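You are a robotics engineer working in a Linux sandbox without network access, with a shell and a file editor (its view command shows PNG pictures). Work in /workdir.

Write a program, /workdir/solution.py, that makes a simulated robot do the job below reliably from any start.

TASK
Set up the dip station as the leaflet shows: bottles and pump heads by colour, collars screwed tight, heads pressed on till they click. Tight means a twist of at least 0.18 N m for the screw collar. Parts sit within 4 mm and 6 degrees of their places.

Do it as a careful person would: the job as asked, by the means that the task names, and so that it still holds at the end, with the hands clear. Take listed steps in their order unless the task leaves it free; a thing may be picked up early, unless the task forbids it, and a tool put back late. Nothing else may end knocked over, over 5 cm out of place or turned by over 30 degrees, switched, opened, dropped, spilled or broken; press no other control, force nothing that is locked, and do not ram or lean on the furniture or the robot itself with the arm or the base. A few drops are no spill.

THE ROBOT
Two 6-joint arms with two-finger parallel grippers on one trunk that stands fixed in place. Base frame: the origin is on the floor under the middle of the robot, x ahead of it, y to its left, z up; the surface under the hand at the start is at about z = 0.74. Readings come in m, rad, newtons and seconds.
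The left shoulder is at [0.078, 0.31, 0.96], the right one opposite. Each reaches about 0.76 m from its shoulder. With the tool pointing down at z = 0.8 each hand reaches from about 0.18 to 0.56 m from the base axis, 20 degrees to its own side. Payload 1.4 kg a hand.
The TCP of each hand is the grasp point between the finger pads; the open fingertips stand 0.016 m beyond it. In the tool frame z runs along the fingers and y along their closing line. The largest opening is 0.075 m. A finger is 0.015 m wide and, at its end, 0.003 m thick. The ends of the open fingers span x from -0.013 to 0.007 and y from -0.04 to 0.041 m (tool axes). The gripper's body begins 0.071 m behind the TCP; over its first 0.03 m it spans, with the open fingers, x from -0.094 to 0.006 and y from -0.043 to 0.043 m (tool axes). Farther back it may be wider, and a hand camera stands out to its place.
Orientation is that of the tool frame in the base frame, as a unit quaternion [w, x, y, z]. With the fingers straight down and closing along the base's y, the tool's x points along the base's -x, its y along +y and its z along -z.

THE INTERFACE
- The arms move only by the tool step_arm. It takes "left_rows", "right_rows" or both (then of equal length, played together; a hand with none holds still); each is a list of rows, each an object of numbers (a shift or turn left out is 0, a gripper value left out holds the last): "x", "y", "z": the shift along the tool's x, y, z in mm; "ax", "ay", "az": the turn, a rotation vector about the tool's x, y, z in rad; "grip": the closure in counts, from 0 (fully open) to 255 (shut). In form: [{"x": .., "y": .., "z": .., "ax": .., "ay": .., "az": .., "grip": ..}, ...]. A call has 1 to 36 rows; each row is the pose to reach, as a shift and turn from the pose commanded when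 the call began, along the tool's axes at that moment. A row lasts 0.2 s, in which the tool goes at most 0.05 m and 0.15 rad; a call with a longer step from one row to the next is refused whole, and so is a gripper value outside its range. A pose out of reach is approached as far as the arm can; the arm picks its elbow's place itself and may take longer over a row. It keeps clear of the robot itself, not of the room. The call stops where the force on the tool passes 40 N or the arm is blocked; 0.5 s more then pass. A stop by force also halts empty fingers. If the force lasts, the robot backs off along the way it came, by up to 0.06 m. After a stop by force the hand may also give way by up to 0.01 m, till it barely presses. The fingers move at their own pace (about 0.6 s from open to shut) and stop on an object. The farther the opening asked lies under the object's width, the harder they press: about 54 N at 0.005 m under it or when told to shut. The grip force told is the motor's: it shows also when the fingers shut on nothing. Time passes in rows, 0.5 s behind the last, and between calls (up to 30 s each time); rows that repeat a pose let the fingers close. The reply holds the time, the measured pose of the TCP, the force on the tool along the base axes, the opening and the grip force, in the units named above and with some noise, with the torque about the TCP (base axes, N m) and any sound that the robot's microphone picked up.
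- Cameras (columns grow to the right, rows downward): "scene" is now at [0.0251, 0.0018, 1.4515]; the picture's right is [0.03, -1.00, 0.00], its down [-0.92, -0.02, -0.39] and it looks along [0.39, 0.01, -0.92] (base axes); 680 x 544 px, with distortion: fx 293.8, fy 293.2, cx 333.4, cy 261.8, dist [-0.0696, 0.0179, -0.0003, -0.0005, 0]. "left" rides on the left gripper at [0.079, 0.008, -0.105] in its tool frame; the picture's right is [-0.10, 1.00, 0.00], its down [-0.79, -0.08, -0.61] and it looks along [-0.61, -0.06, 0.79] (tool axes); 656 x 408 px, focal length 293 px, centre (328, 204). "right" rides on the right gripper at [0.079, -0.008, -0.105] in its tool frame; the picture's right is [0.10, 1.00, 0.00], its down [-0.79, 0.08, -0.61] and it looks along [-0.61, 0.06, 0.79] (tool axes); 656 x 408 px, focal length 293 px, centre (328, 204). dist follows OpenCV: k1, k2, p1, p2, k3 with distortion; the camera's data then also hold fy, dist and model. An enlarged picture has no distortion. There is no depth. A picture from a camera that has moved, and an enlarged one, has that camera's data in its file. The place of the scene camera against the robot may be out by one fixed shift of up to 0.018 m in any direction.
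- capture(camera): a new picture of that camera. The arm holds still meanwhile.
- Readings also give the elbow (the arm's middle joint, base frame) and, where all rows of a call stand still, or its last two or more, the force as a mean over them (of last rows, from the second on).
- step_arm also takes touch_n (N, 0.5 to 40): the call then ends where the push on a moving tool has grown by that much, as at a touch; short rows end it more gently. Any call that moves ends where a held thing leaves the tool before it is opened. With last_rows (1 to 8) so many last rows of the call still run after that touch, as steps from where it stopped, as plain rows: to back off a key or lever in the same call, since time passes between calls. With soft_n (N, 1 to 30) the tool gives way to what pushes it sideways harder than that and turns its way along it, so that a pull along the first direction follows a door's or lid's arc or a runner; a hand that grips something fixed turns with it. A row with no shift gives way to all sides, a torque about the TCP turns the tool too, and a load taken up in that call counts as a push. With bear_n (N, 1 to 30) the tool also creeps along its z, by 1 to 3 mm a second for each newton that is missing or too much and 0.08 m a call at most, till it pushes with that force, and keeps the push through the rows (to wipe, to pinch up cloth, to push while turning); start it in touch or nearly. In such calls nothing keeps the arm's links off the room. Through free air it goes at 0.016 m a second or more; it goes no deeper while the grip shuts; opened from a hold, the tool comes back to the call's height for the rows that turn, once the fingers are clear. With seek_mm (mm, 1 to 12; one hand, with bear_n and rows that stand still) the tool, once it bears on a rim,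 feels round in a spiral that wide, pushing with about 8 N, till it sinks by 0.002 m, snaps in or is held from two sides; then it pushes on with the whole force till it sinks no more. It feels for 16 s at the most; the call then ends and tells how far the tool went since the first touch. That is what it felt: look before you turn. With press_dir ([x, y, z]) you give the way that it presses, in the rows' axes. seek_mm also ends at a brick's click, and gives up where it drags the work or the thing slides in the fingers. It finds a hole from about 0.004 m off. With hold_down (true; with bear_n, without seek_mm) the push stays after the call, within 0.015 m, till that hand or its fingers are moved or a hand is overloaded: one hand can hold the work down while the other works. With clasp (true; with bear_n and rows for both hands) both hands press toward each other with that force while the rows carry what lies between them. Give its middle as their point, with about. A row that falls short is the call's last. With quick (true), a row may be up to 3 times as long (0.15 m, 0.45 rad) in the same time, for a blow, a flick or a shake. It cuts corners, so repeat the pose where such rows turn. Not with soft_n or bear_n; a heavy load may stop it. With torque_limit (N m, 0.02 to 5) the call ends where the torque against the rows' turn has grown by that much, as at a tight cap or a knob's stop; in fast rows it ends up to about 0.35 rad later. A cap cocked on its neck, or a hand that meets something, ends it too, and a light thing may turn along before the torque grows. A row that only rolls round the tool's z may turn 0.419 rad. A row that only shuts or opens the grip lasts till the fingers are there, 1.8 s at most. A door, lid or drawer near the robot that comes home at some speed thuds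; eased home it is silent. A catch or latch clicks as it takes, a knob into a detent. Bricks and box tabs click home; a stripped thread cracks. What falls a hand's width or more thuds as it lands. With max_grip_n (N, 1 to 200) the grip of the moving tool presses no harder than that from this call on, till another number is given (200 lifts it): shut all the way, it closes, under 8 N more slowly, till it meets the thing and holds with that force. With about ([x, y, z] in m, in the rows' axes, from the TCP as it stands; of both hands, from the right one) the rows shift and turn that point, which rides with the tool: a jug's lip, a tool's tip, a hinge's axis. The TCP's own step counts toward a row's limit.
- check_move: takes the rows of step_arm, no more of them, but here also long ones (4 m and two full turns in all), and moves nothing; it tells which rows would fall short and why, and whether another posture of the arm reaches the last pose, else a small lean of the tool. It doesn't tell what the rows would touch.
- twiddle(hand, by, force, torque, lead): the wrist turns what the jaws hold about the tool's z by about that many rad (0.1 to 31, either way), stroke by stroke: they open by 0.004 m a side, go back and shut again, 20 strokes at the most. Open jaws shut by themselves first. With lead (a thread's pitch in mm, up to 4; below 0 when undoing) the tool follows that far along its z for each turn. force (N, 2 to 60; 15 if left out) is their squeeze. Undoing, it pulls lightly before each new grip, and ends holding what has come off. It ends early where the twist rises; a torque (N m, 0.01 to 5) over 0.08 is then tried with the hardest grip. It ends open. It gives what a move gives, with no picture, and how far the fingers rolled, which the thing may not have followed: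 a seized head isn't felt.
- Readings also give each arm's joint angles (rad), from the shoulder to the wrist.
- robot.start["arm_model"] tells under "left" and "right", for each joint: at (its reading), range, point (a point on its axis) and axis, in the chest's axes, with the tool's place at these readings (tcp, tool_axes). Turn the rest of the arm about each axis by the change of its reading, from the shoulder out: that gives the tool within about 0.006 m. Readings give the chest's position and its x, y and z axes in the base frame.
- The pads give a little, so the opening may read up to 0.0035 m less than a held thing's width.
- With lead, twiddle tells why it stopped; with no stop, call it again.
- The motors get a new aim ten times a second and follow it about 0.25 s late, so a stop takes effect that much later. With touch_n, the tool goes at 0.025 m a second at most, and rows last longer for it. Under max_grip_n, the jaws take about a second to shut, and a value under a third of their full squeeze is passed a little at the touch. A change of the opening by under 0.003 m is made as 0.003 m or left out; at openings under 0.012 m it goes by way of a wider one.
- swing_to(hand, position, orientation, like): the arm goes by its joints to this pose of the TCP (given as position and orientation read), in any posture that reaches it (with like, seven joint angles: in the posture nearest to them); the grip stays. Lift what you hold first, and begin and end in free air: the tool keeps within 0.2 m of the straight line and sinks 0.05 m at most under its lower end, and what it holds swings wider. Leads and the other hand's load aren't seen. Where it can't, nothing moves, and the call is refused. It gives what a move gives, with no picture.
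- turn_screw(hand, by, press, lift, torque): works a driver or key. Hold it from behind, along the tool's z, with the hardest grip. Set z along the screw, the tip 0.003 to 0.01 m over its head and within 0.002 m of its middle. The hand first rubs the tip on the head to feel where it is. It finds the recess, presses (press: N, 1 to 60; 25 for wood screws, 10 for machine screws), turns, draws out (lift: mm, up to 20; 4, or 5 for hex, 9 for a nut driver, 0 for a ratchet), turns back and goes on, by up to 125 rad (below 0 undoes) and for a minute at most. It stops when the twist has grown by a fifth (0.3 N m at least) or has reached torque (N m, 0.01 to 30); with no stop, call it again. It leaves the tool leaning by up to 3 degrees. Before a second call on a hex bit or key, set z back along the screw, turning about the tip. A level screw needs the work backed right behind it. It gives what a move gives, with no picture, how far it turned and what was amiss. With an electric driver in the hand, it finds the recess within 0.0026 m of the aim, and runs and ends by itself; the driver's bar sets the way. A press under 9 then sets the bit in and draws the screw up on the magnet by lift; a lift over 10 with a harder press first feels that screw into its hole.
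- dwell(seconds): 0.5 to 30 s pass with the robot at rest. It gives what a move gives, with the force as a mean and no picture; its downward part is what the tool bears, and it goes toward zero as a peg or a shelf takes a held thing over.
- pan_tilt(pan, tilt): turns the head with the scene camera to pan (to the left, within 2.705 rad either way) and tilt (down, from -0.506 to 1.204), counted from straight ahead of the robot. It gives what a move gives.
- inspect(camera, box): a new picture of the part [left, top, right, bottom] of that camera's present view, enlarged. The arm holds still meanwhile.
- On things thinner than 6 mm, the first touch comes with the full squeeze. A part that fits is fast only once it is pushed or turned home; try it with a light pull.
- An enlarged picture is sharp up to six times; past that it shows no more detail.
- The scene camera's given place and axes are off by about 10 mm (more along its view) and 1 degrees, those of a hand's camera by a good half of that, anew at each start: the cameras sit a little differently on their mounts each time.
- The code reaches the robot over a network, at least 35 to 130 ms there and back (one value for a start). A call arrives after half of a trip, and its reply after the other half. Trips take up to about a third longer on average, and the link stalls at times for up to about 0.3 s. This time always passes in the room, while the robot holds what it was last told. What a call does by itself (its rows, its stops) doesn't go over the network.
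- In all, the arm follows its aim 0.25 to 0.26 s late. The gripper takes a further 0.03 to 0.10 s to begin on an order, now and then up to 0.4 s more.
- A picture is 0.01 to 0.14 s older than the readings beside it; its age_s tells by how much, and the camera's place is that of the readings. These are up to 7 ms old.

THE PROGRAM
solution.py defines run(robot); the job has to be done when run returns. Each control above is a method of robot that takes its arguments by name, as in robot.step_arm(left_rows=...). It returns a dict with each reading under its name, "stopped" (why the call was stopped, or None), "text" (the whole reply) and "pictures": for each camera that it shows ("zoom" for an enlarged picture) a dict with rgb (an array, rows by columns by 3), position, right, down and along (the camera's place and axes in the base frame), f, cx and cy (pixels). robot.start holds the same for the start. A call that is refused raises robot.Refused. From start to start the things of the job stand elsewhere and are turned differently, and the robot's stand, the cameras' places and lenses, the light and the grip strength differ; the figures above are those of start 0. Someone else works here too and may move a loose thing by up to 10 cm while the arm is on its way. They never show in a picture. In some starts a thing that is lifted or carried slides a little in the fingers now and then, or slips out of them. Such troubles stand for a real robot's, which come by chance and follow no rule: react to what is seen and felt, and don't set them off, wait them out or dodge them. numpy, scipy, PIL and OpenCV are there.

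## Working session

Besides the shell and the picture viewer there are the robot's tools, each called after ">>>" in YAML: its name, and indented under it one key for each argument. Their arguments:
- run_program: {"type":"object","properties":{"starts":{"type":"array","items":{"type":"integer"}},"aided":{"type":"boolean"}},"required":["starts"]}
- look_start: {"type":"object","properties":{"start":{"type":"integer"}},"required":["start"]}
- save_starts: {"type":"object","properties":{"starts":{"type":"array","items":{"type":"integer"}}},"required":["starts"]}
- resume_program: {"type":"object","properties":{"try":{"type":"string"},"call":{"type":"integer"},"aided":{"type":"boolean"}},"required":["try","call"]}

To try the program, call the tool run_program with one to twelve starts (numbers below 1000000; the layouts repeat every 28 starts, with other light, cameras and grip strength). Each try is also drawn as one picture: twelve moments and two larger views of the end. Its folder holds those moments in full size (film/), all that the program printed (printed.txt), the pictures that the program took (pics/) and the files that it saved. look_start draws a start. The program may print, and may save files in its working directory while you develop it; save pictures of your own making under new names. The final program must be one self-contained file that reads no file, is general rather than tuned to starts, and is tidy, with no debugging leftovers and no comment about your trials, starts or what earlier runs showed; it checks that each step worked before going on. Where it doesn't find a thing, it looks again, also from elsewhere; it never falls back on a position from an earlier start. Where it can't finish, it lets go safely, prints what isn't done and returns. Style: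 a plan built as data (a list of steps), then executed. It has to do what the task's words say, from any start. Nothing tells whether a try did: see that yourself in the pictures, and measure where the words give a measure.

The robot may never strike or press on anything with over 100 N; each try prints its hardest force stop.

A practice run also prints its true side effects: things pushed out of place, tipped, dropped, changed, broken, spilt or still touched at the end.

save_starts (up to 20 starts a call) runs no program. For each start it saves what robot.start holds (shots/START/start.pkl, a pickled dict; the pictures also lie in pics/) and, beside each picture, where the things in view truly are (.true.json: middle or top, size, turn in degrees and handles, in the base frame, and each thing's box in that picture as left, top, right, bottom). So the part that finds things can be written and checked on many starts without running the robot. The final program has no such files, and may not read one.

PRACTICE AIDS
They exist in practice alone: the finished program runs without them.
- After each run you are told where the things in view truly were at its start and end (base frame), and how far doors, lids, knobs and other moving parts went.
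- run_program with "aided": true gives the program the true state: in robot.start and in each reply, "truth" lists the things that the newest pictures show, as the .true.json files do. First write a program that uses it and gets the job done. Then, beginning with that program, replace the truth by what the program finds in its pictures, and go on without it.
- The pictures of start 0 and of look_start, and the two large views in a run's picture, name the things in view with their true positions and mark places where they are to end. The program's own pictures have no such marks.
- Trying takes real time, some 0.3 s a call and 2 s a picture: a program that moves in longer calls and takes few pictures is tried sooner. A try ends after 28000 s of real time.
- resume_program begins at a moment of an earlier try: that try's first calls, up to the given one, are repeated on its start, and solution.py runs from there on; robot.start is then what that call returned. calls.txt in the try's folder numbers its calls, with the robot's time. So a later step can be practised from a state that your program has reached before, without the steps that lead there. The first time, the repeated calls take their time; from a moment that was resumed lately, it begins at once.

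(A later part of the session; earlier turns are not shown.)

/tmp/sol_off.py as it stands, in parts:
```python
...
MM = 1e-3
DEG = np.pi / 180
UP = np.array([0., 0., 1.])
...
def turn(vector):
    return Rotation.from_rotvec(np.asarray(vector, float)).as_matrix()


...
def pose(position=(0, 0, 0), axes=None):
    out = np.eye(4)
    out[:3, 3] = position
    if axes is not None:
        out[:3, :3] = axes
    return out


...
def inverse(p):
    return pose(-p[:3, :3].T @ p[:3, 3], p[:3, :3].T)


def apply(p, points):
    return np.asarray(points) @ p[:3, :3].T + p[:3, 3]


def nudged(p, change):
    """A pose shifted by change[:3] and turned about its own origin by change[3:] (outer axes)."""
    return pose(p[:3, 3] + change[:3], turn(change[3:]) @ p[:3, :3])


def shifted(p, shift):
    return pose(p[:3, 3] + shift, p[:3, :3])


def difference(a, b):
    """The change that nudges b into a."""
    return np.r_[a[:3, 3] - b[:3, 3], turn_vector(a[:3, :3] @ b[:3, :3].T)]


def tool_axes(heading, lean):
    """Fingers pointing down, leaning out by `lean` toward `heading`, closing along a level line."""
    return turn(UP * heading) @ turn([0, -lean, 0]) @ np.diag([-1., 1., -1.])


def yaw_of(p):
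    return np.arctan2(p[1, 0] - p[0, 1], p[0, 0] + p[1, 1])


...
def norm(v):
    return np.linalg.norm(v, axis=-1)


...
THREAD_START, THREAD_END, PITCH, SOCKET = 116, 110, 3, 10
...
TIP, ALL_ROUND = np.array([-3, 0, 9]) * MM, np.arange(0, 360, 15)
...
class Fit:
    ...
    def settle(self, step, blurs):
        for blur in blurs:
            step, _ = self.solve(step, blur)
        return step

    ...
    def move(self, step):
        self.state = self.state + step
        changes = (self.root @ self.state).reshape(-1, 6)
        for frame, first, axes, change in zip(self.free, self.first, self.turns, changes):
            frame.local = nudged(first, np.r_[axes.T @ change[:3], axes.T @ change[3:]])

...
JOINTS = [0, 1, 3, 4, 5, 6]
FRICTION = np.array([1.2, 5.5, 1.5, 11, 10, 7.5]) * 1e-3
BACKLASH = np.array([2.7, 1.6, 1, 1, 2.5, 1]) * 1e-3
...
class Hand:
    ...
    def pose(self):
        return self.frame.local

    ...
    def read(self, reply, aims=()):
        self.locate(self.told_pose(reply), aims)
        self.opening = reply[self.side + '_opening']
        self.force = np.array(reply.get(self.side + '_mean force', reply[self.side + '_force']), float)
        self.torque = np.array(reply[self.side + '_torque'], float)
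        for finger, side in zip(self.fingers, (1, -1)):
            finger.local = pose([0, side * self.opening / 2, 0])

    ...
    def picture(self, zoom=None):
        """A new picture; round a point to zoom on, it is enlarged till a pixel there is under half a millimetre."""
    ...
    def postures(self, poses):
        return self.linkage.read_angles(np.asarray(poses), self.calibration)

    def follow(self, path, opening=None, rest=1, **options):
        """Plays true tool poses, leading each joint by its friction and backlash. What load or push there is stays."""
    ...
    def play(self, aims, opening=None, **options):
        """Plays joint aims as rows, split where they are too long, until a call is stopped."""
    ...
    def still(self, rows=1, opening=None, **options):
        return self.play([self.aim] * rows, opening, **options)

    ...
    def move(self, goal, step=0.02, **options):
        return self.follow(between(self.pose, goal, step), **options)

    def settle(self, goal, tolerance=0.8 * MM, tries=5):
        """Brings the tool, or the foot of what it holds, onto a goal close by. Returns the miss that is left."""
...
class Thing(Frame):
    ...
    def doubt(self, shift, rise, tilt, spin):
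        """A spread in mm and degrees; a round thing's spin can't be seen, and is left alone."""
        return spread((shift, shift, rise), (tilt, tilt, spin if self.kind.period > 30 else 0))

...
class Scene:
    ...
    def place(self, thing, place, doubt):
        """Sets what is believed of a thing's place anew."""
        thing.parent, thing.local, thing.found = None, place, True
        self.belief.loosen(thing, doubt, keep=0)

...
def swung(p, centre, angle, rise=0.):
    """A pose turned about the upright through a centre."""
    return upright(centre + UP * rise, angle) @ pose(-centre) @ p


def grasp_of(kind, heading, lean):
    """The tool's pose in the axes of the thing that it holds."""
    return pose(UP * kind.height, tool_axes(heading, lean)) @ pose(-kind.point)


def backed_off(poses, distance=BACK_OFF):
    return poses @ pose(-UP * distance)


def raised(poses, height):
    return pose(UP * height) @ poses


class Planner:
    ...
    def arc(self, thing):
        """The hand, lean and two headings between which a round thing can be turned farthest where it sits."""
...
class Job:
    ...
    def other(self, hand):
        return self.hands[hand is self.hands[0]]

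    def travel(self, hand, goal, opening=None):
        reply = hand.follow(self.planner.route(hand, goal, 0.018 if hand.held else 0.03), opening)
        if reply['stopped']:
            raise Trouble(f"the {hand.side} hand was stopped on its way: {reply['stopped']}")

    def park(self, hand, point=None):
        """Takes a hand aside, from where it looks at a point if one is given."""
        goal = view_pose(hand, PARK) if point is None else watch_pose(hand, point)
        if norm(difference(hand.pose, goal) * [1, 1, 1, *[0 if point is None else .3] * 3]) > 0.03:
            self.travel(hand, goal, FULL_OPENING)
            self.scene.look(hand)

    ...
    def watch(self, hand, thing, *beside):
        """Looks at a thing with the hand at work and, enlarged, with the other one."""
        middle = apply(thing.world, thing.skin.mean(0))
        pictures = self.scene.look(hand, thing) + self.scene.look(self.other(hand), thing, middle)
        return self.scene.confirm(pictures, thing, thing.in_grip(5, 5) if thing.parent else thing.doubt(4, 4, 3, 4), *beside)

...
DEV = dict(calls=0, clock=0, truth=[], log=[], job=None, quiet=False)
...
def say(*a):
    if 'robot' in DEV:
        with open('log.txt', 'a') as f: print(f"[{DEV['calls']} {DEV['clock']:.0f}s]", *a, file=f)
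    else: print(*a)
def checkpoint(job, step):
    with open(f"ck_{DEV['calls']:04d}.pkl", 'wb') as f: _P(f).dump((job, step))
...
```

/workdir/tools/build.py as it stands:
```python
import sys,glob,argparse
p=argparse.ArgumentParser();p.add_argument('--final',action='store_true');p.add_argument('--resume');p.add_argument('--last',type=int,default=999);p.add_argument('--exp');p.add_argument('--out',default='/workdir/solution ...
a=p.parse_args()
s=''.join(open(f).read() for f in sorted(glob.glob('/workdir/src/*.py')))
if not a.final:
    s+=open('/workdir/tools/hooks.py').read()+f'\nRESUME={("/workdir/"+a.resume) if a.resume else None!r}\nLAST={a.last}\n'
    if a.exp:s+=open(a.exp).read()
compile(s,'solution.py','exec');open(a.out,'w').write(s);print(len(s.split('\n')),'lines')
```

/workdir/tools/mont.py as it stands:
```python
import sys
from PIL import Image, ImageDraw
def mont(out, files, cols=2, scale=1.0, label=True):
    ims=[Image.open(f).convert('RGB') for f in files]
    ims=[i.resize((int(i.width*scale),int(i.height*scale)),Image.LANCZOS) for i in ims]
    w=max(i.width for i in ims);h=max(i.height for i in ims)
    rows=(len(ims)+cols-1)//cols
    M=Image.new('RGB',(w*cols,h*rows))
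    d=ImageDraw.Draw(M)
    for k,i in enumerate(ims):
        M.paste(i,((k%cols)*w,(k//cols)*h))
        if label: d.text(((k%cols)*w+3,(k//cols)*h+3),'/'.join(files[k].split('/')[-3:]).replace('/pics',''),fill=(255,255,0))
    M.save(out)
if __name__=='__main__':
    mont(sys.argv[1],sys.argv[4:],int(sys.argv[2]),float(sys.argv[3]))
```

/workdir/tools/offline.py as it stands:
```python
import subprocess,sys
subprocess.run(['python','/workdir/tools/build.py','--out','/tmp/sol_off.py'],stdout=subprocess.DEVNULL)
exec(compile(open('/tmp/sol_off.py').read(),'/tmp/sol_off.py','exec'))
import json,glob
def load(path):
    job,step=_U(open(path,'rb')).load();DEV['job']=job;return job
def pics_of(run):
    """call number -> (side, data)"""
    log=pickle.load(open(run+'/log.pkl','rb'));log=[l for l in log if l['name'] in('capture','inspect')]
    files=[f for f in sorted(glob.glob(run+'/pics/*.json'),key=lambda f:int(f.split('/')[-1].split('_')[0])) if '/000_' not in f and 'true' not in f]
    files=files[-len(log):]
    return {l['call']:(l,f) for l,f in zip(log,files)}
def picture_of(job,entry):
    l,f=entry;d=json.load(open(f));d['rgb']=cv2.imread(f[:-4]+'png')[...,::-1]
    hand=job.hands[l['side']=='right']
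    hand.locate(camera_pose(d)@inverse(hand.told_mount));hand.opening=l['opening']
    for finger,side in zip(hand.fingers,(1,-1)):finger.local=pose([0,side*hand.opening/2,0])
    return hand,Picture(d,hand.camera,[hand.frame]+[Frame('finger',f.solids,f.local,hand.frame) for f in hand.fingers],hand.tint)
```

```bash
cd /workdir && grep -v look runs/029_start6/log.txt | cut -c1-170 | sed 's/^\[[0-9]* [0-9]*s\]//'
```

```text
 TRUTH []
 clock: 58.0
left_position: [0.4574, 0.368, 1.0051]
left_orientation: [0.316, 0.427, 0.827, -0.186]
left_force: [-0.5, -0.7, -0.1]
left_mean force: [-1.23, -0.47, -0.26]
left_torque: [0.03, 0.0, 0.04]
left_opening: 0.075
left_gripper_force: 0.0
left_joint angles: [-0.37, 0.38, 0.0, 1.333, 1.251, 0.838, -1.257]
left_elbow: [0.1699, 0.3429, 1.2052]
right_position: [0.5411, -0.0455, 0.9203]
right_orientation: [0.356, -0.139, 0.919, 0.09]
right_force: [-2.3, -0.6, -0.3]
right_mean force: [-2.38, -1.31, -0.2]
right_torque: [-0.02, 0.02, 0.03]
right_opening: 0.075
right_gripper_force: 0.1
right_joint angles: [0.492, 0.585, 0.0, 1.443, 0.361, 1.635, 0.166]
right_elbow: [0.2062, -0.2219, 1.1801]
right joints allow a turn about the tool's z of: [1.92, -2.269]
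chest position: [0.0, 0.0001, 0.96]
chest axes: [[1.0, 0.0, 0.0], [0.0, 1.0, 0.0], [0.0, 0.0, 1.0]]
head pan, tilt: [-0.047, 0.998]
 still
    j 1   0   0   1   1   1   1   2   2   2   2   2   4   2   2   2   3
    j 2  -1  -1  -2  -2  -3  -3  -3  -3  -4  -4  -4  -5  -2  -2  -2  -2
    j 3   0   1   1   1   1   1   1   1   2   2   2   1  -2  -2  -2  -2
 z+0.2
    j 1   2   2   3   2   2   2   2   2   3   3   3   3   3   3   8   7   8   8  10  11  14  14  14  14
    j 2   0   0  -3  -0   0   1   1   1  -0  -0   0   0   1   2  -2  -2  -3  -3  -5  -6  -7  -7  -7  -7
    j 3  -6  -6  -2  -3  -3  -4  -5  -5  -4  -4  -5  -7  -8  -9 -10 -10  -9  -9  -7  -6  -9  -9  -9  -9
 z-0.2
    j 1  15  15  15  14  15  15  14  14  13  14  12  13  13  13  12  12  11  11  10  10   9   7   7   6
    j 2  -8  -8  -8  -7  -7  -8  -6  -7  -6  -8  -4  -6  -6  -5  -4  -4  -4  -4   0  -0  -1   1   2   2
    j 3  -8  -8  -9  -8  -8  -8 -10 -10 -10  -8 -10  -8  -8  -8  -8  -8  -8  -8  -9  -9  -8  -9 -10  -9
 x+0.3
    j 1   6   6   6   5   5   5   5   1   1   1   1   1   0   1  -0  -0  -3  -5  -5  -7  -7  -7 -10  -9
    j 2   2   6   6   7   7   7   7  16  17  17  19  18  22  20  23  23  32  35  35  38  38  38  47  46
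    j 3  -9  -6  -6  -6  -7  -7  -7 -12 -12 -12 -14 -14 -19 -16 -17 -17 -23 -24 -24 -26 -26 -26 -32 -31
 x-0.3
    j 1  -9 -11 -10 -12 -12 -11  -9  -9 -10 -10 -10  -9 -10 -10  -9  -8  -9  -8  -8  -8  -7  -4  -3  -4
    j 2  46  45  44  46  46  44  37  36  38  34  36  28  31  31  26  23  24  17  15  15  14  11   6   6
    j 3 -31 -33 -32 -36 -36 -34 -31 -31 -35 -33 -35 -30 -34 -34 -32 -33 -33 -29 -28 -27 -27 -27 -20 -23
 ay+.002
    j 1  -4  -3  -0   2   3   3   3   9  10  10  10   9  10  17  19  19  19  21  21  21  28  28  28  29
    j 2   6   5  -8 -12 -10 -10 -10 -20 -23 -23 -24 -22 -23 -41 -44 -45 -45 -53 -52 -52 -69 -69 -69 -70
    j 3 -23 -22  -5  -1  -3  -3  -3   7  11  11  13  12  12  33  36  36  37  46  45  45  64  64  64  64
 ay-.002
    j 1  29  29  29  29  29  29  27  26  26  26  26  26  25  25  25  21  21  18  19  15  13  13  13   8
    j 2 -70 -71 -71 -70 -69 -69 -55 -52 -52 -51 -40 -41 -40 -40 -41 -30 -29 -23 -24 -20 -12 -12 -12  -5
    j 3  64  64  64  64  63  63  62  59  59  58  44  45  45  45  45  32  32  26  27  21  11  11  11   5
 there and back
    j 1   8   7   8   7   8   8   9   7   7   7   7   7   6   6   6   7
    j 2  -4   2  -3  -1  -4  -3  -6  -2  -3  -2  -4  -3  -1  -3  -0  -4
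    j 3   1  -3  -1  -2   1  -1   1   1   1   0   2  -0  -4  -4  -4   0
 per mm z [-0.1  3.3 -2.4 -1.  -0.1 -0.1] x [ 0.4 -2.2  6.3 -4.1  0.2  0.3] ay 2 [-0.1  1.4 -3.2  3.8 -0.4  0. ]
 END
```

```bash
cd /workdir && cat > /tmp/exp.py <<'E'

def experiment(job):
    sc=job.scene;hand=job.hands[1];robot=hand.robot
    goal=pose(sc.station.position+[-.06,-.06,.17],tool_axes(20*DEG,40*DEG))
    job.park(job.hands[0]);job.travel(hand,goal)
    def go(rows,**o):
        r=robot.step_arm(right_rows=rows,**o);return np.array(r['right_joint angles'])[JOINTS],r
    a0,r=go([{}]*3)
    def series(tag,rows,n,js=(1,2,3),**o):
        out=np.array([go(rows,**o)[0]-a0 for _ in range(n)])*1e3;say(tag)
        for j in js:say('   j',j,' '.join('%3.0f'%v for v in out[:,j]))
    for s in (1,-1):series('ay plain',[{'ay':.002*s}]*2,22)
    for s in (1,-1):series('ay wiggle',[{'ay':.002*s,'az':.06},{'ay':.002*s},{'ay':.002*s}],22)
    for s in (1,-1):series('az plain',[{'az':.002*s}]*2,26,(5,))
    for s in (1,-1):series('y plain',[{'y':.3*s}]*2,22,(0,4))
E
python tools/build.py --resume runs/026_start6/ck_0032.pkl --exp /tmp/exp.py
```

```text
1677 lines
```

>>> resume_program:
  try: "026_start6"
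  call: 32

```text
start 6: the program ran to its end; ended at 263 s after 186 calls; force stops 0; side effects: none; picture: runs/030_start6/film.png
truly, at the start (base frame, m): drip pan middle [0.361, 0.167, 0.752], turned -102.0 degrees; red dip bottle middle [0.657, 0.293, 0.801], turned -74.0 degrees; pump middle [0.628, -0.24, 0.826], turned -90.0 degrees; pump middle [0.628, -0.3, 0.826], turned -90.0 degrees; green dip bottle middle [0.57, 0.38, 0.801], turned -52.0 degrees; pump middle [0.628, -0.36, 0.826], turned -90.0 degrees; screw collar middle [0.403, -0.075, 0.749], turned -93.0 degrees; red pump head middle [0.315, -0.223, 0.752], turned -169.0 degrees; screw collar middle [0.518, -0.213, 0.749], turned -83.0 degrees; yellow pump head middle [0.444, -0.371, 0.752], turned -151.0 degrees; screw collar middle [0.518, -0.298, 0.749], turned -87.0 degrees; green pump head middle [0.409, -0.169, 0.752], turned 177.0 degrees
truly, at the end (base frame, m): drip pan middle [0.361, 0.167, 0.752], turned -102.0 degrees; red dip bottle middle [0.657, 0.293, 0.801], turned -74.0 degrees; pump middle [0.628, -0.24, 0.826], turned -90.0 degrees; yellow dip bottle middle [0.532, 0.234, 0.801], turned -101.0 degrees; pump middle [0.628, -0.3, 0.826], turned -90.0 degrees; green dip bottle middle [0.57, 0.38, 0.801], turned -52.0 degrees; pump middle [0.628, -0.36, 0.826], turned -90.0 degrees; screw collar middle [0.403, -0.075, 0.749], turned -93.0 degrees; red pump head middle [0.315, -0.223, 0.752], turned -169.0 degrees; screw collar middle [0.518, -0.213, 0.749], turned -83.0 degrees; yellow pump head middle [0.444, -0.371, 0.752], turned -151.0 degrees; screw collar middle [0.518, -0.298, 0.749], turned -87.0 degrees; green pump head middle [0.409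, -0.169, 0.752], turned 177.0 degrees; leaflet middle [0.814, 0.266, 0.873], turned -90.0 degrees
```

```bash
cd /workdir && grep -v look runs/030_start6/log.txt | cut -c1-170 | sed 's/^\[[0-9]* [0-9]*s\]//'
```

```text
 TRUTH []
 ay plain
    j 1   0   0   2   2   2   2   2   2   2   9  11  11  11  11  18  18  18  18  18  21  21  30
    j 2   0  -1  -8 -10 -10 -10 -10 -15 -15 -29 -29 -29 -31 -31 -45 -47 -47 -47 -52 -54 -54 -75
    j 3   0   0   0   0   0   0   0   5   5  21  21  21  21  23  38  38  38  40  49  49  49  68
 ay plain
    j 1  28  30  30  28  28  28  28  27  25  25  25  23  21  21  20  20  14  13  13  13  13  13
    j 2 -68 -68 -69 -54 -54 -54 -54 -54 -43 -43 -43 -36 -36 -35 -28 -28 -15 -15 -15 -10 -10 -10
    j 3  70  70  70  65  61  61  61  61  49  49  49  38  38  38  30  28  17  17  17   9   9   9
 ay wiggle
    j 1   7   7   9   9   7   7   7   7   7   9   9  14  14  14  14  16  20  25  25  25  25  25
    j 2   0  -1 -12 -15 -15 -15 -15 -21 -22 -26 -31 -36 -38 -40 -40 -47 -50 -62 -55 -59 -62 -64
    j 3  -2  -3  -3  -2   0   4   4   9  14  17  19  28  31  33  38  40  42  54  54  54  58  58
 ay wiggle
    j 1  25  27  25  25  25  25  23  23  23  23  21  20  18  18  14  13  13   9   9   6   4   4
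    j 2 -61 -61 -61 -57 -55 -47 -43 -36 -36 -36 -38 -33 -26 -28 -24 -14 -17 -10  -8  -7  -5   2
    j 3  58  58  59  58  58  52  51  45  44  44  35  35  30  30  23  16  16  11  11   5   0  -3
 az plain
    j 5  23  23  23  23  23  23  23  23  23  23  23  24  24  24  24  30  30  30  37  37  37  40  40  40  44  45
 az plain
    j 5  45  45  45  45  45  44  44  44  44  44  45  44  44  44  42  40  40  37  37  37  31  31  28  28  24  23
 y plain
    j 0   2   4   4   4   4   4   5   5   5   5   7   7   9  11  11  11  11  12  14  14  14  14
    j 4  12  12  12  12  12  12  12  12  12  12  12  12  14  14  14  14  14  14  16  16  16  16
 y plain
    j 0  14  14  14  14  12  12  12  12  11  11  11   9   9   9   7   7   7   7   5   4   4   4
    j 4  16  16  16  16  16  16  16  16  16  16  16  16  16  16  16  16  16  16  16  16  16  16
 END
```

```bash
cd /workdir && cat > /tmp/exp.py <<'E'

def experiment(job):
    sc=job.scene;hand=job.hands[1];robot=hand.robot
    home=pose(sc.station.position+[-.04,-.04,.17],tool_axes(25*DEG,45*DEG))
    job.park(job.hands[0]);job.travel(hand,home)
    def plain(goal,rest):hand.move(goal,rest=rest)
    def wiggle(goal):hand.follow([goal@pose((0,0,0),turn(UP*.05)),goal],rest=1)
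    def runup(goal,h,n,rest=1):hand.follow([raised(goal,h)]*2+[raised(goal,h*(1-(k+1)/n)) for k in range(n)],rest=rest)
    def dither(goal):
        a=hand.postures([nudged(goal,-hand.slack)])[0];band=FRICTION+BACKLASH
        hand.aim=hand.angles+np.clip(hand.aim-hand.angles,-band,band)
        w=np.array([1,1,-1,1,1,1])*np.array([4,9,12,22,18,14])*1e-3
        hand.play([a+w*s for s in (1.4,-1.2,1,-.8,.55,-.3,0,0)])
    def half(goal):hand.move(nudged(hand.pose,.6*difference(goal,hand.pose)),rest=1)
    policies=dict(rest0=lambda g:plain(g,0),rest2=lambda g:plain(g,2),half=half,wiggle=wiggle,runup8=lambda g:runup(g,8*MM,3),dither=dither)
    res={}
    for name,policy in policies.items():
        rng=np.random.default_rng(0);out=[];down=[]
        for k in range(6):
            goal=shifted(home,rng.normal(size=3)*6*MM);errs=[]
            hand.move(raised(goal,8*MM))
            for t in range(4):
                policy(goal);errs.append(difference(hand.pose,goal)[:3]/MM)
            out.append(errs)
            hand.move(raised(goal,-4*MM),.002,touch_n=5);down.append(difference(hand.pose,raised(goal,-4*MM))[:3]/MM)
        out=np.array(out);res[name]=out,down
        say(name,'lateral by try',np.sqrt((out[...,:2]**2).sum(2).mean(0)),'z',np.sqrt((out[...,2]**2).mean(0)),'after descent',norm(np.array(down)[:,:2]))
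    pickle.dump(res,open('res.pkl','wb'))
E
python tools/build.py --resume runs/026_start6/ck_0032.pkl --exp /tmp/exp.py
```

```text
1690 lines
```

>>> resume_program:
  try: "026_start6"
  call: 32

```text
start 6: the program ran to its end; ended at 355 s after 217 calls; force stops 0; side effects: none; picture: runs/031_start6/film.png
truly, at the start (base frame, m): drip pan middle [0.361, 0.167, 0.752], turned -102.0 degrees; red dip bottle middle [0.657, 0.293, 0.801], turned -74.0 degrees; pump middle [0.628, -0.24, 0.826], turned -90.0 degrees; pump middle [0.628, -0.3, 0.826], turned -90.0 degrees; green dip bottle middle [0.57, 0.38, 0.801], turned -52.0 degrees; pump middle [0.628, -0.36, 0.826], turned -90.0 degrees; screw collar middle [0.403, -0.075, 0.749], turned -93.0 degrees; red pump head middle [0.315, -0.223, 0.752], turned -169.0 degrees; screw collar middle [0.518, -0.213, 0.749], turned -83.0 degrees; yellow pump head middle [0.444, -0.371, 0.752], turned -151.0 degrees; screw collar middle [0.518, -0.298, 0.749], turned -87.0 degrees; green pump head middle [0.409, -0.169, 0.752], turned 177.0 degrees
truly, at the end (base frame, m): drip pan middle [0.361, 0.167, 0.752], turned -102.0 degrees; red dip bottle middle [0.657, 0.293, 0.801], turned -74.0 degrees; pump middle [0.628, -0.24, 0.826], turned -90.0 degrees; yellow dip bottle middle [0.532, 0.234, 0.801], turned -101.0 degrees; pump middle [0.628, -0.3, 0.826], turned -90.0 degrees; green dip bottle middle [0.57, 0.38, 0.801], turned -52.0 degrees; pump middle [0.628, -0.36, 0.826], turned -90.0 degrees; screw collar middle [0.403, -0.075, 0.749], turned -93.0 degrees; red pump head middle [0.315, -0.223, 0.752], turned -169.0 degrees; screw collar middle [0.518, -0.213, 0.749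], turned -83.0 degrees; yellow pump head middle [0.444, -0.371, 0.752], turned -151.0 degrees; screw collar middle [0.518, -0.298, 0.749], turned -87.0 degrees; green pump head middle [0.409, -0.169, 0.752], turned 177.0 degrees; leaflet middle [0.814, 0.266, 0.873], turned -90.0 degrees
```

```bash
cd /workdir && grep -v "look\|robot:" runs/031_start6/log.txt | cut -c1-170 | sed 's/^\[[0-9]* [0-9]*s\]//'; python - <<'E'
exec(open('/workdir/tools/offline.py').read())
job=load('runs/026_start4/ck_0514.pkl');log=pickle.load(open('runs/026_start4/log.pkl','rb'))
h=job.scene.heads['yellow']
for l in log:
    if 515<=l['call']<=521:
        g=inverse(h.world)@l['pose'];print(l['call'],apply(g,TIP)/MM,'heading',np.arctan2(g[1,2],g[0,2])/DEG,l['opening'])
E
```

```text
 TRUTH []
 rest0 lateral by try [1.7 1.1 2.  0.7] z [0.9 1.3 2.3 1.2] after descent [1.4 0.7 0.4 1.2 0.9 0.1]
 rest2 lateral by try [1.  0.8 0.6 1.1] z [2.  1.9 1.2 1.3] after descent [1.4 0.2 1.  1.3 1.2 2.3]
 half lateral by try [1.3 0.9 1.1 1. ] z [3.2 1.4 0.9 1.3] after descent [1.2 1.9 0.6 1.3 0.8 0.8]
 wiggle lateral by try [1.3 0.9 1.3 1. ] z [1.  1.5 1.6 1.4] after descent [0.6 0.7 0.4 0.5 1.4 0.5]
 runup8 lateral by try [0.9 0.7 1.4 1.4] z [1.2 1.9 1.4 1.4] after descent [0.4 0.4 0.4 0.7 0.5 1.3]
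 dither lateral by try [2.2 2.5 2.7 1.5] z [1.6 2.8 4.1 2.2] after descent [0.9 0.5 0.6 1.  0.5 2.6]
 END
515 [-29.1 -32.9  40.7] heading 44.113110073152924 0.075
516 [-29.1 -32.9  40.7] heading 44.113110073152924 0.075
517 [-12.7 -14.5  29.8] heading 44.89865725017257 0.0419
518 [-13.  -13.8  30. ] heading 45.11014564167786 0.0419
519 [ 1.7  3.7 17. ] heading 45.32610668435848 0.0419
520 [ 1.7  3.7 17. ] heading 45.32610668435848 0.0419
521 [ 0.   2.3 15.6] heading 45.34820933415183 0.0419
```

```bash
cd /workdir && grep "pan" runs/026_start5/log.txt | cut -c1-170 | head -8; grep "pan" runs/026_start2/log.txt | cut -c1-170 | head -8; ls runs/026_start5/*.jpg | head -20; python tools/mont.py /tmp/m.jpg 2 0.5 runs/026_start2/ov_0018_l.jpg runs/026_start2/ov_0020_l.jpg runs/026_start5/ov_0018_l.jpg runs/026_start5/ov_0034_r.jpg
```

```text
[16 16s]   found pan 0.59 44 w0.48 m0.96 g0.54 s1.00 [116.7 467.4   0.   -0.   -0.  111.7] err [343.7 227.4   0. ] yaw -64.3 tilt 0 0.5s
[28 41s]   look right  0.75 1176 [-1.3 -3.7 -1.6 -0.3 -0.2 -0.5] ['pan'] 0.8s
[32 48s] STEP 1 pan
[32 48s] HOP pan left lean 50 True [538.  -11.  745.9]
[34 53s]   look right  0.73 934 [ 0.  -0.3 -0.   0.1  0.1 -0.1] ['pan'] 0.6s
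  File "solution.py", line 1426, in put_pan
    self.insert(self.scene.pan, self.scene.station, pose(np.array([RECESS_X, 0, PLATE_TOP]) * MM), (RECESS_TOP - PLATE_TOP) * MM)
[16 16s]   found pan 0.65 46 w0.53 m1.00 g0.57 s0.81 [87.6 61.6 -0.   0.   0.  -0.1] err [333.6 -87.4  -0. ] yaw -18.1 tilt 0 0.5s
[24 35s]   look left  0.73 697 [ 0.2  1.2 -0.3 -0.4 -0.1  0.2] ['pan'] 0.6s
[30 45s]   look right  0.78 1083 [ 8.3 -3.5  3.2 -0.3 -0.9 -0.4] ['pan'] 0.6s
[32 49s] STEP 1 pan
[32 49s] TROUBLE no grasp takes the pan to its place
  File "solution.py", line 1426, in put_pan
    self.insert(self.scene.pan, self.scene.station, pose(np.array([RECESS_X, 0, PLATE_TOP]) * MM), (RECESS_TOP - PLATE_TOP) * MM)
<run_path>.Trouble: no grasp takes the pan to its place
runs/026_start5/ov_0014_r.jpg
runs/026_start5/ov_0016_l.jpg
runs/026_start5/ov_0018_l.jpg
runs/026_start5/ov_0020_l.jpg
runs/026_start5/ov_0022_l.jpg
runs/026_start5/ov_0024_l.jpg
runs/026_start5/ov_0026_r.jpg
runs/026_start5/ov_0028_r.jpg
runs/026_start5/ov_0030_r.jpg
runs/026_start5/ov_0032_r.jpg
runs/026_start5/ov_0034_r.jpg
```

View /tmp/m.jpg

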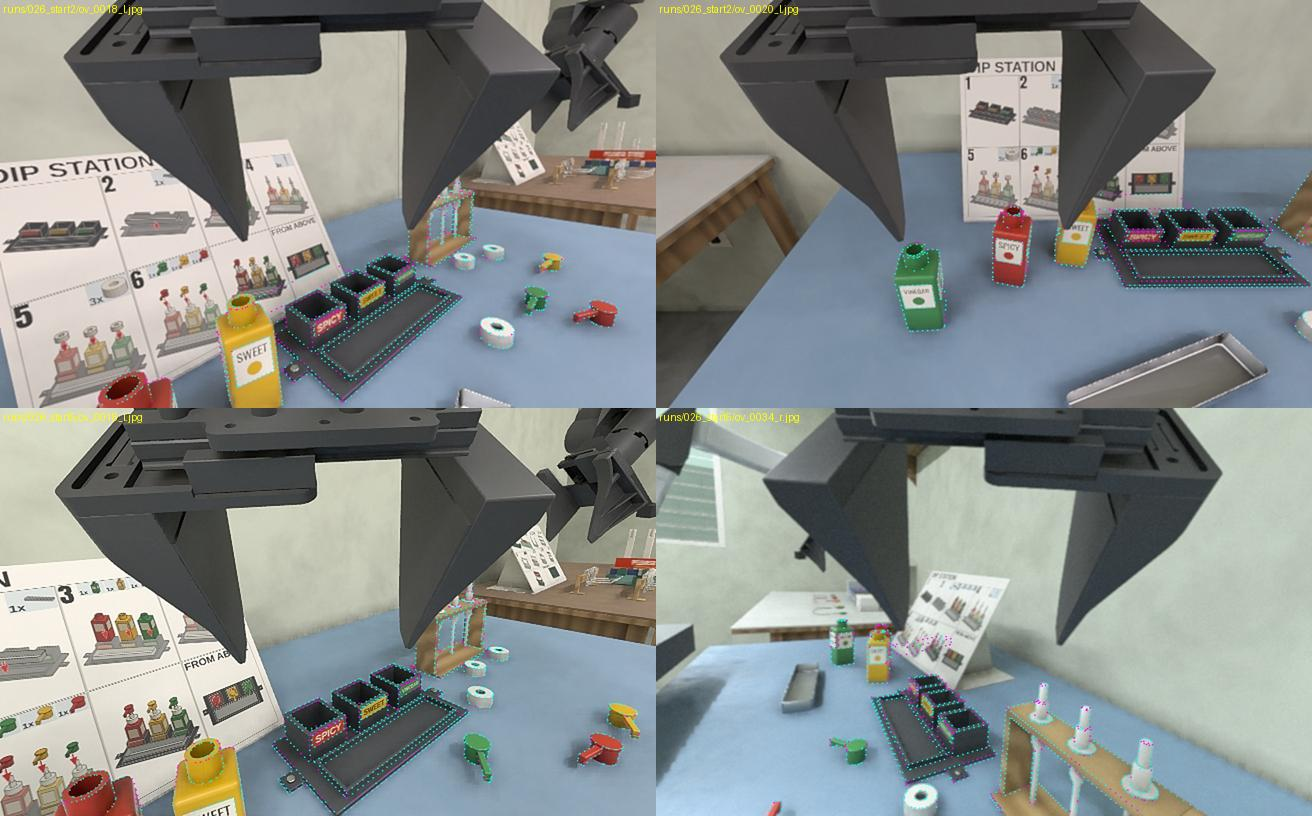

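```bash
cd /workdir && grep -h "found" runs/026_*/log.txt runs/01[45]_start3/log.txt | awk '{n=$4; if($5 !~ /^[0-9]/){n=$5; $5=""; $0=$0}; print n,$5,$6,$7,$8,$9,$10}' | sort | awk '{a[$1]=a[$1]" | "$2" "$3" "$4" "$5" "$6} END{for(k in a)if(k=="pan"||k=="station"||k=="rack")print k,a[k]; else print k,substr(a[k],1,260)}'; grep -h "look.*\['" runs/026_start[146]/log.txt | cut -c1-140 | head -30; grep -h "lowered\|SEATED\|HUNG\|TIGHT\|before rel\|twist" runs/026_start4/log.txt | cut -c1-130 | sed 's/^\[[0-9]* [0-9]*s\]//'
```

```text
pan  | 0.59 44 w0.48 m0.96 g0.54 | 0.65 46 w0.53 m1.00 g0.57 | 0.77 120 w0.69 m1.00 g0.98 | 0.93 141 w0.75 m1.00 g0.96 | 0.94 127 w0.92 m1.00 g0.98 | 0.94 141 w0.92 m1.00 g0.99 | 0.94 186 w0.95 m1.00 g0.91 | 0.97 140 w0.90 m1.00 g0.96 | 0.97 142 w0.92 m1.00 g0.96
station  | 0.67 372 w0.62 m0.91 g0.81 | 0.68 339 w0.64 m0.91 g0.90 | 0.68 344 w0.66 m0.93 g0.90 | 0.70 416 w0.68 m0.90 g0.93 | 0.71 363 w0.67 m0.93 g0.90 | 0.74 406 w0.72 m0.92 g0.89 | 0.75 417 w0.71 m0.94 g0.88 | 0.78 433 w0.75 m0.93 g0.82
rack  | 0.64 96 w0.53 m0.82 g0.80 | 0.71 98 w0.70 m0.87 g0.64 | 0.72 129 w0.72 m0.86 g0.74 | 0.73 143 w0.72 m0.87 g0.78 | 0.74 101 w0.65 m0.84 g0.77 | 0.74 142 w0.77 m0.86 g0.79 | 0.74 95 w0.65 m0.81 g0.77 | 0.79 170 w0.81 m0.87 g0.78
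head  | 0.74 31 w0.67 m0.74 g0.91 | 0.79 27 w0.74 m0.78 g0.91 | 0.80 40 w0.71 m0.95 g0.88 | 0.81 50 w0.75 m0.93 g0.90 | 0.82 27 w0.73 m0.79 g0.88 | 0.84 31 w0.73 m0.85 g0.89 | 0.84 38 w0.66 m0.89 g0.86 | 0.84 41 w0.78 m0.96 g0.86 | 0.85 34 w0.77 m0.74 g0.91 | 0.85 
bottle  | 0.77 103 w0.70 m0.86 g0.73 | 0.77 98 w0.67 m0.81 g0.58 | 0.78 78 w0.72 m0.78 g0.53 | 0.78 98 w0.70 m0.83 g0.67 | 0.81 86 w0.77 m0.85 g0.63 | 0.82 42 w0.75 m0.81 g0.68 | 0.82 47 w0.80 m0.78 g0.65 | 0.82 59 w0.78 m0.77 g0.69 | 0.84 49 w0.78 m0.78 g0.65 | 0.85
collar  | 0.86 30 w0.79 m0.94 g0.96 | 0.88 28 w0.83 m0.93 g0.97 | 0.88 29 w0.80 m0.94 g0.97 | 0.88 30 w0.82 m0.96 g0.97 | 0.89 32 w0.83 m0.98 g0.98 | 0.90 26 w0.81 m0.95 g0.96 | 0.91 29 w0.81 m0.99 g0.95 | 0.91 30 w0.73 m0.93 g0.96 | 0.91 31 w0.81 m0.95 g0.97 | 0.91 
[36 58s]   look left  0.79 948 [ 3.4 -0.3 -1.2  0.3 -0.3 -0.3] ['red head'] 0.7s
[48 70s]   look left  0.81 861 [ 2.6 -0.1 -0.1  0.1 -0.1  0. ] ['red head'] 0.5s
[166 237s]   look right zoom 0.84 1157 [-0.4 -0.3 -0.2  0.1 -0.1 -0.1] ['yellow bottle'] 0.7s
[217 322s]   look right  0.86 493 [-0.1 -0.   0.5 -0.1 -0.   0.1] ['station'] 0.2s
[241 361s]   look right  0.85 712 [-0.  -0.2  1.  -0.1  0.1  0.1] ['station'] 0.3s
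[553 907s]   look left zoom 0.88 848 [ 2.3  0.5  0.1 -0.   0.1  0. ] ['pump'] 0.4s
[560 918s]   look right  0.67 429 [-0.3 -0.1 -0.6  0.1  0.2 -0.1] ['pump'] 0.2s
[26 39s]   look right  0.29 488 [ 0.3  0.2  0.3  0.  -0.  -0.2] ['station', 'red bottle', 'yellow bottle', 'green bottle', 'collar', 'collar
[45 66s]   look right  0.74 912 [ 0.3  0.7  0.7  0.2 -0.1  0. ] ['red bottle'] 0.4s
[189 264s]   look right zoom 0.82 1047 [ 0.6  0.  -0.4  0.1 -0.1 -0.3] ['yellow bottle'] 0.6s
[235 343s]   look right  0.80 495 [ 0.5  0.   0.3 -0.1 -0.2 -0. ] ['station'] 0.3s
[471 739s]   look right  0.77 515 [ 0.9  0.8  0.1 -0.1 -0.2 -0.2] ['red bottle'] 0.6s
[83 136s]   look left  0.77 758 [ 1.1  0.4 -0.1 -0.  -0.1  0.1] ['pan'] 0.4s
[185 287s]   look right zoom 0.86 1205 [-0.6  0.5 -1.   0.1  0.   0. ] ['yellow bottle'] 0.7s
[556 944s]   look right  0.73 444 [-1.9  3.3  0.3 -0.1  0.2  0.3] ['pump'] 0.2s
[592 978s]   look left zoom 0.86 814 [ 1.4  0.1 -1.1 -0.1  0.1 -0.1] ['pump'] 0.4s
[690 1101s]   look right  0.81 816 [-0.4  0.4  0.4 -0.   0.1 -0. ] ['pump'] 0.5s
[703 1117s]   look right  0.81 846 [ 0.3  2.4  1.9  0.2  0.  -0.1] ['pump'] 0.7s
[762 1178s]   look right  0.81 910 [ 0.4 -0.   0.4  0.2  0.  -0. ] ['pump'] 0.7s
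   lowered [ 0.6 -0.1  6.8 -0.   0.1  0.2] [-4.1  1.3 -1. ]
   lowered [-0.4 -4.  -1.9 -0.8  0.4  0.4] [-4.6 -0.1  0.1]
 SEATED pan [-2.4  0.2  0.1 -0.3 -2.4 -0.1]
   lowered [2.  2.  4.5 0.4 0.1 0.6] [-3.5  0.2  0.9]
 SEATED yellow bottle [ 0.4 -0.3  0.7  0.2 -0.   0.7]
   lowered [ 2.1  0.1  3.9  0.  -0.3 -0. ] [-2.7 -0.2  2.3]
 SEATED red bottle [ 0.3  0.6  0.6  0.3 -0.3  0.8]
   lowered [ 2.4  1.9  4.5  0.3 -0.3  0.9] [-0.7  0.2  1.6]
 SEATED green bottle [ 0.   0.3  0.6  0.2 -0.2  0.2]
   lowered [ 2.6  1.2  3.7  0.3 -0.2 -0.3] [-3.6 -2.   3.5]
 SEATED pump [ 0.6  0.7  0.3  0.2 -0.5  0.2]
   lowered [ 1.8  1.3  2.3  0.1 -0.3  0.2] [-1.2  0.5  2.4]
 SEATED pump [ 1.4  1.5  0.2 -0.1 -0.3  0.3]
   lowered [ 3.8  0.3  3.6  0.2 -0.5 -0.4] [-0.9 -0.9  1.2]
 SEATED pump [ 2.5  0.3  0.2  0.1 -0.5 -0.3]
   lowered [ 0.3  1.1  0.3 -0.1 -0.2  0. ] [-0.8  0.8 -0.3]
   lowered [ 1.8  0.9  1.4 -0.1 -0.5 -0.1] [-1.6  1.   1.2]
   lowered [ 6.6 -0.9 13.1 -0.6 -1.7 -0.1] [-1.8  1.5 -0.3]
 HUNG [ -0.3   0.1 116.2   0.4  -0.  -59.8]
     twist 63.239339906314235 [0.01, -0.08, 0.01]
     twist 64.27238378126738 [0.1, -0.01, 0.19]
     twist 64.97614892540754 [0.2, -0.01, 0.46]
     before release [-90.0]
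 TIGHT [ -0.5   0.3 110.3   0.1   0.2 -89.1] [-49.0]
   lowered [ 0.8  0.5 -1.9  0.  -0.1  0.1] [0.4 0.1 1.1]
   lowered [ 0.5  1.3 -3.1  0.1 -0.   0.2] [-1.5  0.2  0.6]
   lowered [ 1.1  0.4  5.  -0.1 -0.5  0.1] [-2.4  1.   3.1]
 HUNG [  0.    0.4 116.    0.2   0.2 -74.8]
     twist 22.810724476714757 [0.12, 0.04, -0.07]
     twist 24.202520253856974 [0.06, 0.13, 0.21]
     twist 25.224641322190575 [0.23, 0.11, 0.56]
     before release [-49.0, -103.0]
 TIGHT [  0.3   0.1 109.9  -0.2   0.1 -89.4] [-49.0, -103.0]
   lowered [-0.3 -0.7 -4.1 -0.2  0.5  0.3] [-0.5 -0.6  1.2]
   lowered [-0.  -2.  -3.6 -0.3  0.5 -0.2] [ 0.  -0.6  0.8]
   lowered [ 1.6 -1.5  4.6 -0.  -0.2 -0.3] [-2.4 -1.  -1.1]
 HUNG [  0.6   0.1 116.   -0.2  -0.1 -60.2]
     twist 67.67209975692052 [0.07, 0.21, 0.0]
     twist 69.08385964537257 [0.03, 0.12, 0.03]
     twist 69.7886794239499 [0.2, 0.15, 0.32]
     twist 71.15971465554443 [0.15, 0.11, 0.44]
     before release [-49.0, -103.0, -83.0]
 TIGHT [  0.6   0.1 110.   -0.1  -0.2 -88.9] [-49.0, -103.0, -77.0]
```

```bash
cd /workdir && grep -h "before rel\|twist\|TIGHT" runs/026_start[16]/log.txt | cut -c1-130; awk '/STEP 9 /,/STEP 10 /' runs/026_start4/log.txt | grep -v look | cut -c1-170
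```

```text
[340 537s]     twist 69.72053929001514 [0.15, 0.03, 0.11]
[341 539s]     twist 70.08081060044955 [0.31, -0.05, 0.39]
[342 540s]     twist 71.7077680877489 [0.17, -0.11, 0.46]
[343 540s]     before release [-91.0]
[347 544s] TIGHT [ -0.1   0.2 110.1   0.1  -0.   -1.5] [-90.0]
[438 710s]     twist 10.805784555415418 [0.0, 0.07, 0.05]
[439 711s]     twist 12.06634907400803 [0.03, 0.07, 0.28]
[440 713s]     twist 13.650441587851969 [0.01, 0.11, 0.38]
[441 714s]     twist 15.394158844624723 [0.05, 0.12, 0.43]
[442 714s]     before release [-90.0, -96.0]
[446 718s] TIGHT [  0.4   0.3 110.1  -0.   -0.1  -1.8] [-90.0, -96.0]
[513 860s]     twist 78.09568186976308 [0.11, -0.02, 0.11]
[514 861s]     twist 79.0585999224163 [0.12, -0.1, 0.37]
[515 862s]     twist 80.88891286340268 [0.18, -0.04, 0.42]
[516 862s]     before release [-90.0, -96.0, -46.0]
[520 866s] TIGHT [  0.5   0.7 110.    0.    0.1  -1.5] [-90.0, -96.0, -41.0]
[357 581s]     twist 62.4310807452331 [0.05, -0.06, 0.03]
[358 582s]     twist 63.41292794013303 [0.16, -0.07, 0.24]
[359 584s]     twist 64.45705137082108 [0.23, -0.08, 0.55]
[360 584s]     before release [-62.0]
[364 587s] TIGHT [  0.5  -0.1 110.1   0.   -0.1  -1.7] [-62.0]
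[450 749s]     twist 55.31675487676671 [0.05, 0.02, 0.04]
[451 751s]     twist 56.51446543160764 [0.1, -0.09, 0.16]
[452 752s]     twist 57.1555013643155 [0.15, 0.06, 0.43]
[453 752s]     before release [-62.0, -76.0]
[457 756s] TIGHT [  0.3   0.1 110.1  -0.1  -0.  -91.8] [-62.0, -62.0]
[534 906s]     twist 67.2014856269066 [0.06, 0.07, -0.01]
[535 908s]     twist 68.0832916465419 [0.03, 0.07, 0.05]
[536 909s]     twist 69.44086151372053 [0.1, -0.01, 0.27]
[537 910s]     twist 71.06665478629661 [0.06, -0.02, 0.25]
[538 912s]     twist 72.4833168529966 [0.12, -0.02, 0.25]
[539 912s]     before release [-62.0, -62.0, -82.0]
[543 915s] TIGHT [  0.6   0.4 110.    0.1  -0.   -1.6] [-62.0, -62.0, -81.0]
[294 423s] STEP 9 screw
[294 423s] ARC left 50.0 35.0 -65.0
[297 428s]   confirm collar True 0.86 121 w0.83 m1.00  moved [-0.   0.1 -0.1  0.   0.  -0. ] err [-0.2  0.5  0.6] yaw 3.4 tilt 0
[299 432s]   confirm collar True 0.62 40 w0.33 m0.90 WIDE 0.75 45 w0.34 m0.90 moved [ 0.2 -0.2 -0.5 -0.7  1.   0. ] err [0.1 0.5 0.1] yaw 3.4 tilt 0
[302 439s]   stroke 96 96 [0.15, 0.03, 0.04] [-4.2  0.3  1. ] [ -0.1  -0.1 115.6]
[306 450s]   stroke 96 192 [0.12, 0.03, 0.05] [-3.4  0.5  3. ] [ -0.1  -0.1 114.8]
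[311 462s]   stroke 95 288 [0.02, -0.02, 0.06] [-3.8  1.   0.4] [ -0.1  -0.1 114. ]
[316 474s]   stroke 96 383 [0.06, 0.07, 0.07] [-2.8 -0.3  1.4] [ -0.1  -0.1 113.2]
[320 485s]   stroke 96 479 [-0.12, -0.03, 0.03] [-2.1  1.   0.4] [ -0.1  -0.1 112.4]
[324 496s]   stroke 96 575 [0.06, 0.02, 0.05] [-3.4 -0.3  1.7] [ -0.1  -0.1 111.6]
[328 508s]   stroke 96 672 [0.07, -0.07, 0.02] [-3.5 -0.5  1.2] [ -0.1  -0.1 110.8]
[332 517s]    robot: left stopped in row 16 (left hand): the torque grew by the amount asked; the commanded pose is now the measured one 
[332 517s]   stroke 63 735 [0.15, 0.07, -0.17] [0.8 0.  3. ] [ -0.1  -0.1 110. ]
[333 519s]     twist 63.239339906314235 [0.01, -0.08, 0.01]
[334 520s]     twist 64.27238378126738 [0.1, -0.01, 0.19]
[335 521s]     twist 64.97614892540754 [0.2, -0.01, 0.46]
[336 521s]     before release [-90.0]
[340 524s]   confirm collar True 0.84 116 w0.75 m1.00  moved [-0.2  0.1  0.3  0.2  0.   0. ] err [-0.5  1.6  0.7] yaw 4.9 tilt 0
[340 524s] TIGHT [ -0.5   0.3 110.3   0.1   0.2 -89.1] [-49.0]
[340 524s] STEP 10 collar
```

```bash
cd /workdir && cat > /tmp/exp.py <<'E'

def experiment(job):
    sc=job.scene;pocket=0
    pump, bottle, collar = sc.pumps[pocket], sc.bottles[job.order[pocket]], sc.collars[pocket]
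    hand, lean, first, last = job.planner.arc(collar);other=job.other(hand)
    last, width = max(last, first - 100 * DEG), collar.kind.width
    def T(tag):
        other.picture();say(tag,'yaw %.1f'%(yaw_of(hand.pose@np.diag([-1,1,-1,1]))/DEG),np.round(hand.torque,2).tolist(),hand.force,'%.1f'%(hand.opening/MM),[(t['name'][:6],t['yaw'],round(t['centre'][2]*1e3,1)) for t in DEV['truth'] if abs(t['centre'][1]-.085)<.02 and abs(t['centre'][0]-.608)<.02])
    job.park(other, collar.position)
    grasp = lambda heading: pose(collar.position) @ grasp_of(collar.kind, heading, lean)
    job.travel(hand, backed_off(grasp(first)), width + 14 * MM)
    job.watch(hand, collar, pump, bottle)
    hand.move(grasp(first), 0.006, touch_n=8);T('start');say([t for t in DEV['truth'] if 'collar' in t['name']][0])
    for k in range(10):
        hand.settle(grasp(first), 1.8 * MM, 3);hand.still(2, 0.);start = hand.pose
        if k>5:T('gripped')
        reply = hand.follow([swung(start, collar.position, angle, angle * PITCH * MM / (2 * np.pi)) for angle in -np.arange(0.08, first - last, 0.08)], torque_limit=0.3)
        stroke = -yaw_of(hand.pose @ inverse(start));T('stroke')
        sc.place(collar, raised(collar.world,-stroke * PITCH * MM / (2 * np.pi)), collar.doubt(.5, .7, .5, 0))
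        if reply['stopped']:break
        hand.still(2, width + 10 * MM)
        hand.follow([grasp(heading) for heading in np.linspace(first - stroke, first, int(stroke / 0.12) + 2)[1:]])
    checkpoint(job,-3)
    for r in range(3):
        for _ in range(7):
            hand.follow([swung(hand.pose, collar.position, -0.03)], rest=3);T('  twist')
            if hand.torque[2] > 0.4:break
        hand.still(2, width + 10 * MM);T('opened')
        hand.still(5);T('later')
        hand.aim=hand.readings
        hand.settle(grasp(first-stroke+.3), 1.8 * MM, 3);T('moved');hand.still(2, 0.);T('gripped')
    hand.still(2, width + 10 * MM);T('opened')
    hand.move(backed_off(hand.pose), 0.01);T('off')
E
python tools/build.py --resume runs/026_start4/ck_0294.pkl --exp /tmp/exp.py
```

```text
1695 lines
```

>>> resume_program:
  try: "026_start4"
  call: 294
  aided: true

```text
start 4: the program ran to its end; ended at 565 s after 116 calls; force stops 0; side effects: none; picture: runs/032_start4/film.png
truly, at the start (base frame, m): drip pan middle [0.376, 0.125, 0.752], turned -66.0 degrees; red dip bottle middle [0.541, 0.3, 0.801], turned -94.0 degrees; pump middle [0.628, -0.24, 0.826], turned -90.0 degrees; yellow dip bottle middle [0.547, 0.222, 0.801], turned -87.0 degrees; pump middle [0.628, -0.3, 0.826], turned -90.0 degrees; green dip bottle middle [0.457, 0.387, 0.801], turned -104.0 degrees; pump middle [0.628, -0.36, 0.826], turned -90.0 degrees; screw collar middle [0.388, -0.084, 0.749], turned -88.0 degrees; red pump head middle [0.357, -0.262, 0.752], turned 178.0 degrees; screw collar middle [0.526, -0.174, 0.749], turned -91.0 degrees; yellow pump head middle [0.413, -0.395, 0.752], turned -175.0 degrees; screw collar middle [0.527, -0.358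, 0.749], turned -92.0 degrees; green pump head middle [0.438, -0.21, 0.752], turned -180.0 degrees
truly, at the end (base frame, m): drip pan middle [0.539, 0.0, 0.758], turned -90.0 degrees; red dip bottle middle [0.608, 0.085, 0.807], turned -90.0 degrees; pump middle [0.608, 0.085, 0.834], turned -36.0 degrees; yellow dip bottle middle [0.609, 0.0, 0.807], turned -90.0 degrees; pump middle [0.609, 0.001, 0.834], turned -59.0 degrees; green dip bottle middle [0.608, -0.085, 0.807], turned -90.0 degrees; pump middle [0.61, -0.085, 0.834], turned -61.0 degrees; screw collar middle [0.608, 0.085, 0.865], turned -70.0 degrees; red pump head middle [0.357, -0.262, 0.752], turned 178.0 degrees; screw collar middle [0.526, -0.174, 0.749], turned -91.0 degrees; screw collar middle [0.527, -0.358, 0.749], turned -92.0 degrees; green pump head middle [0.438, -0.21, 0.752], turned -180.0 degrees; leaflet middle [0.741, 0.261, 0.873], turned -83.0 degrees
```

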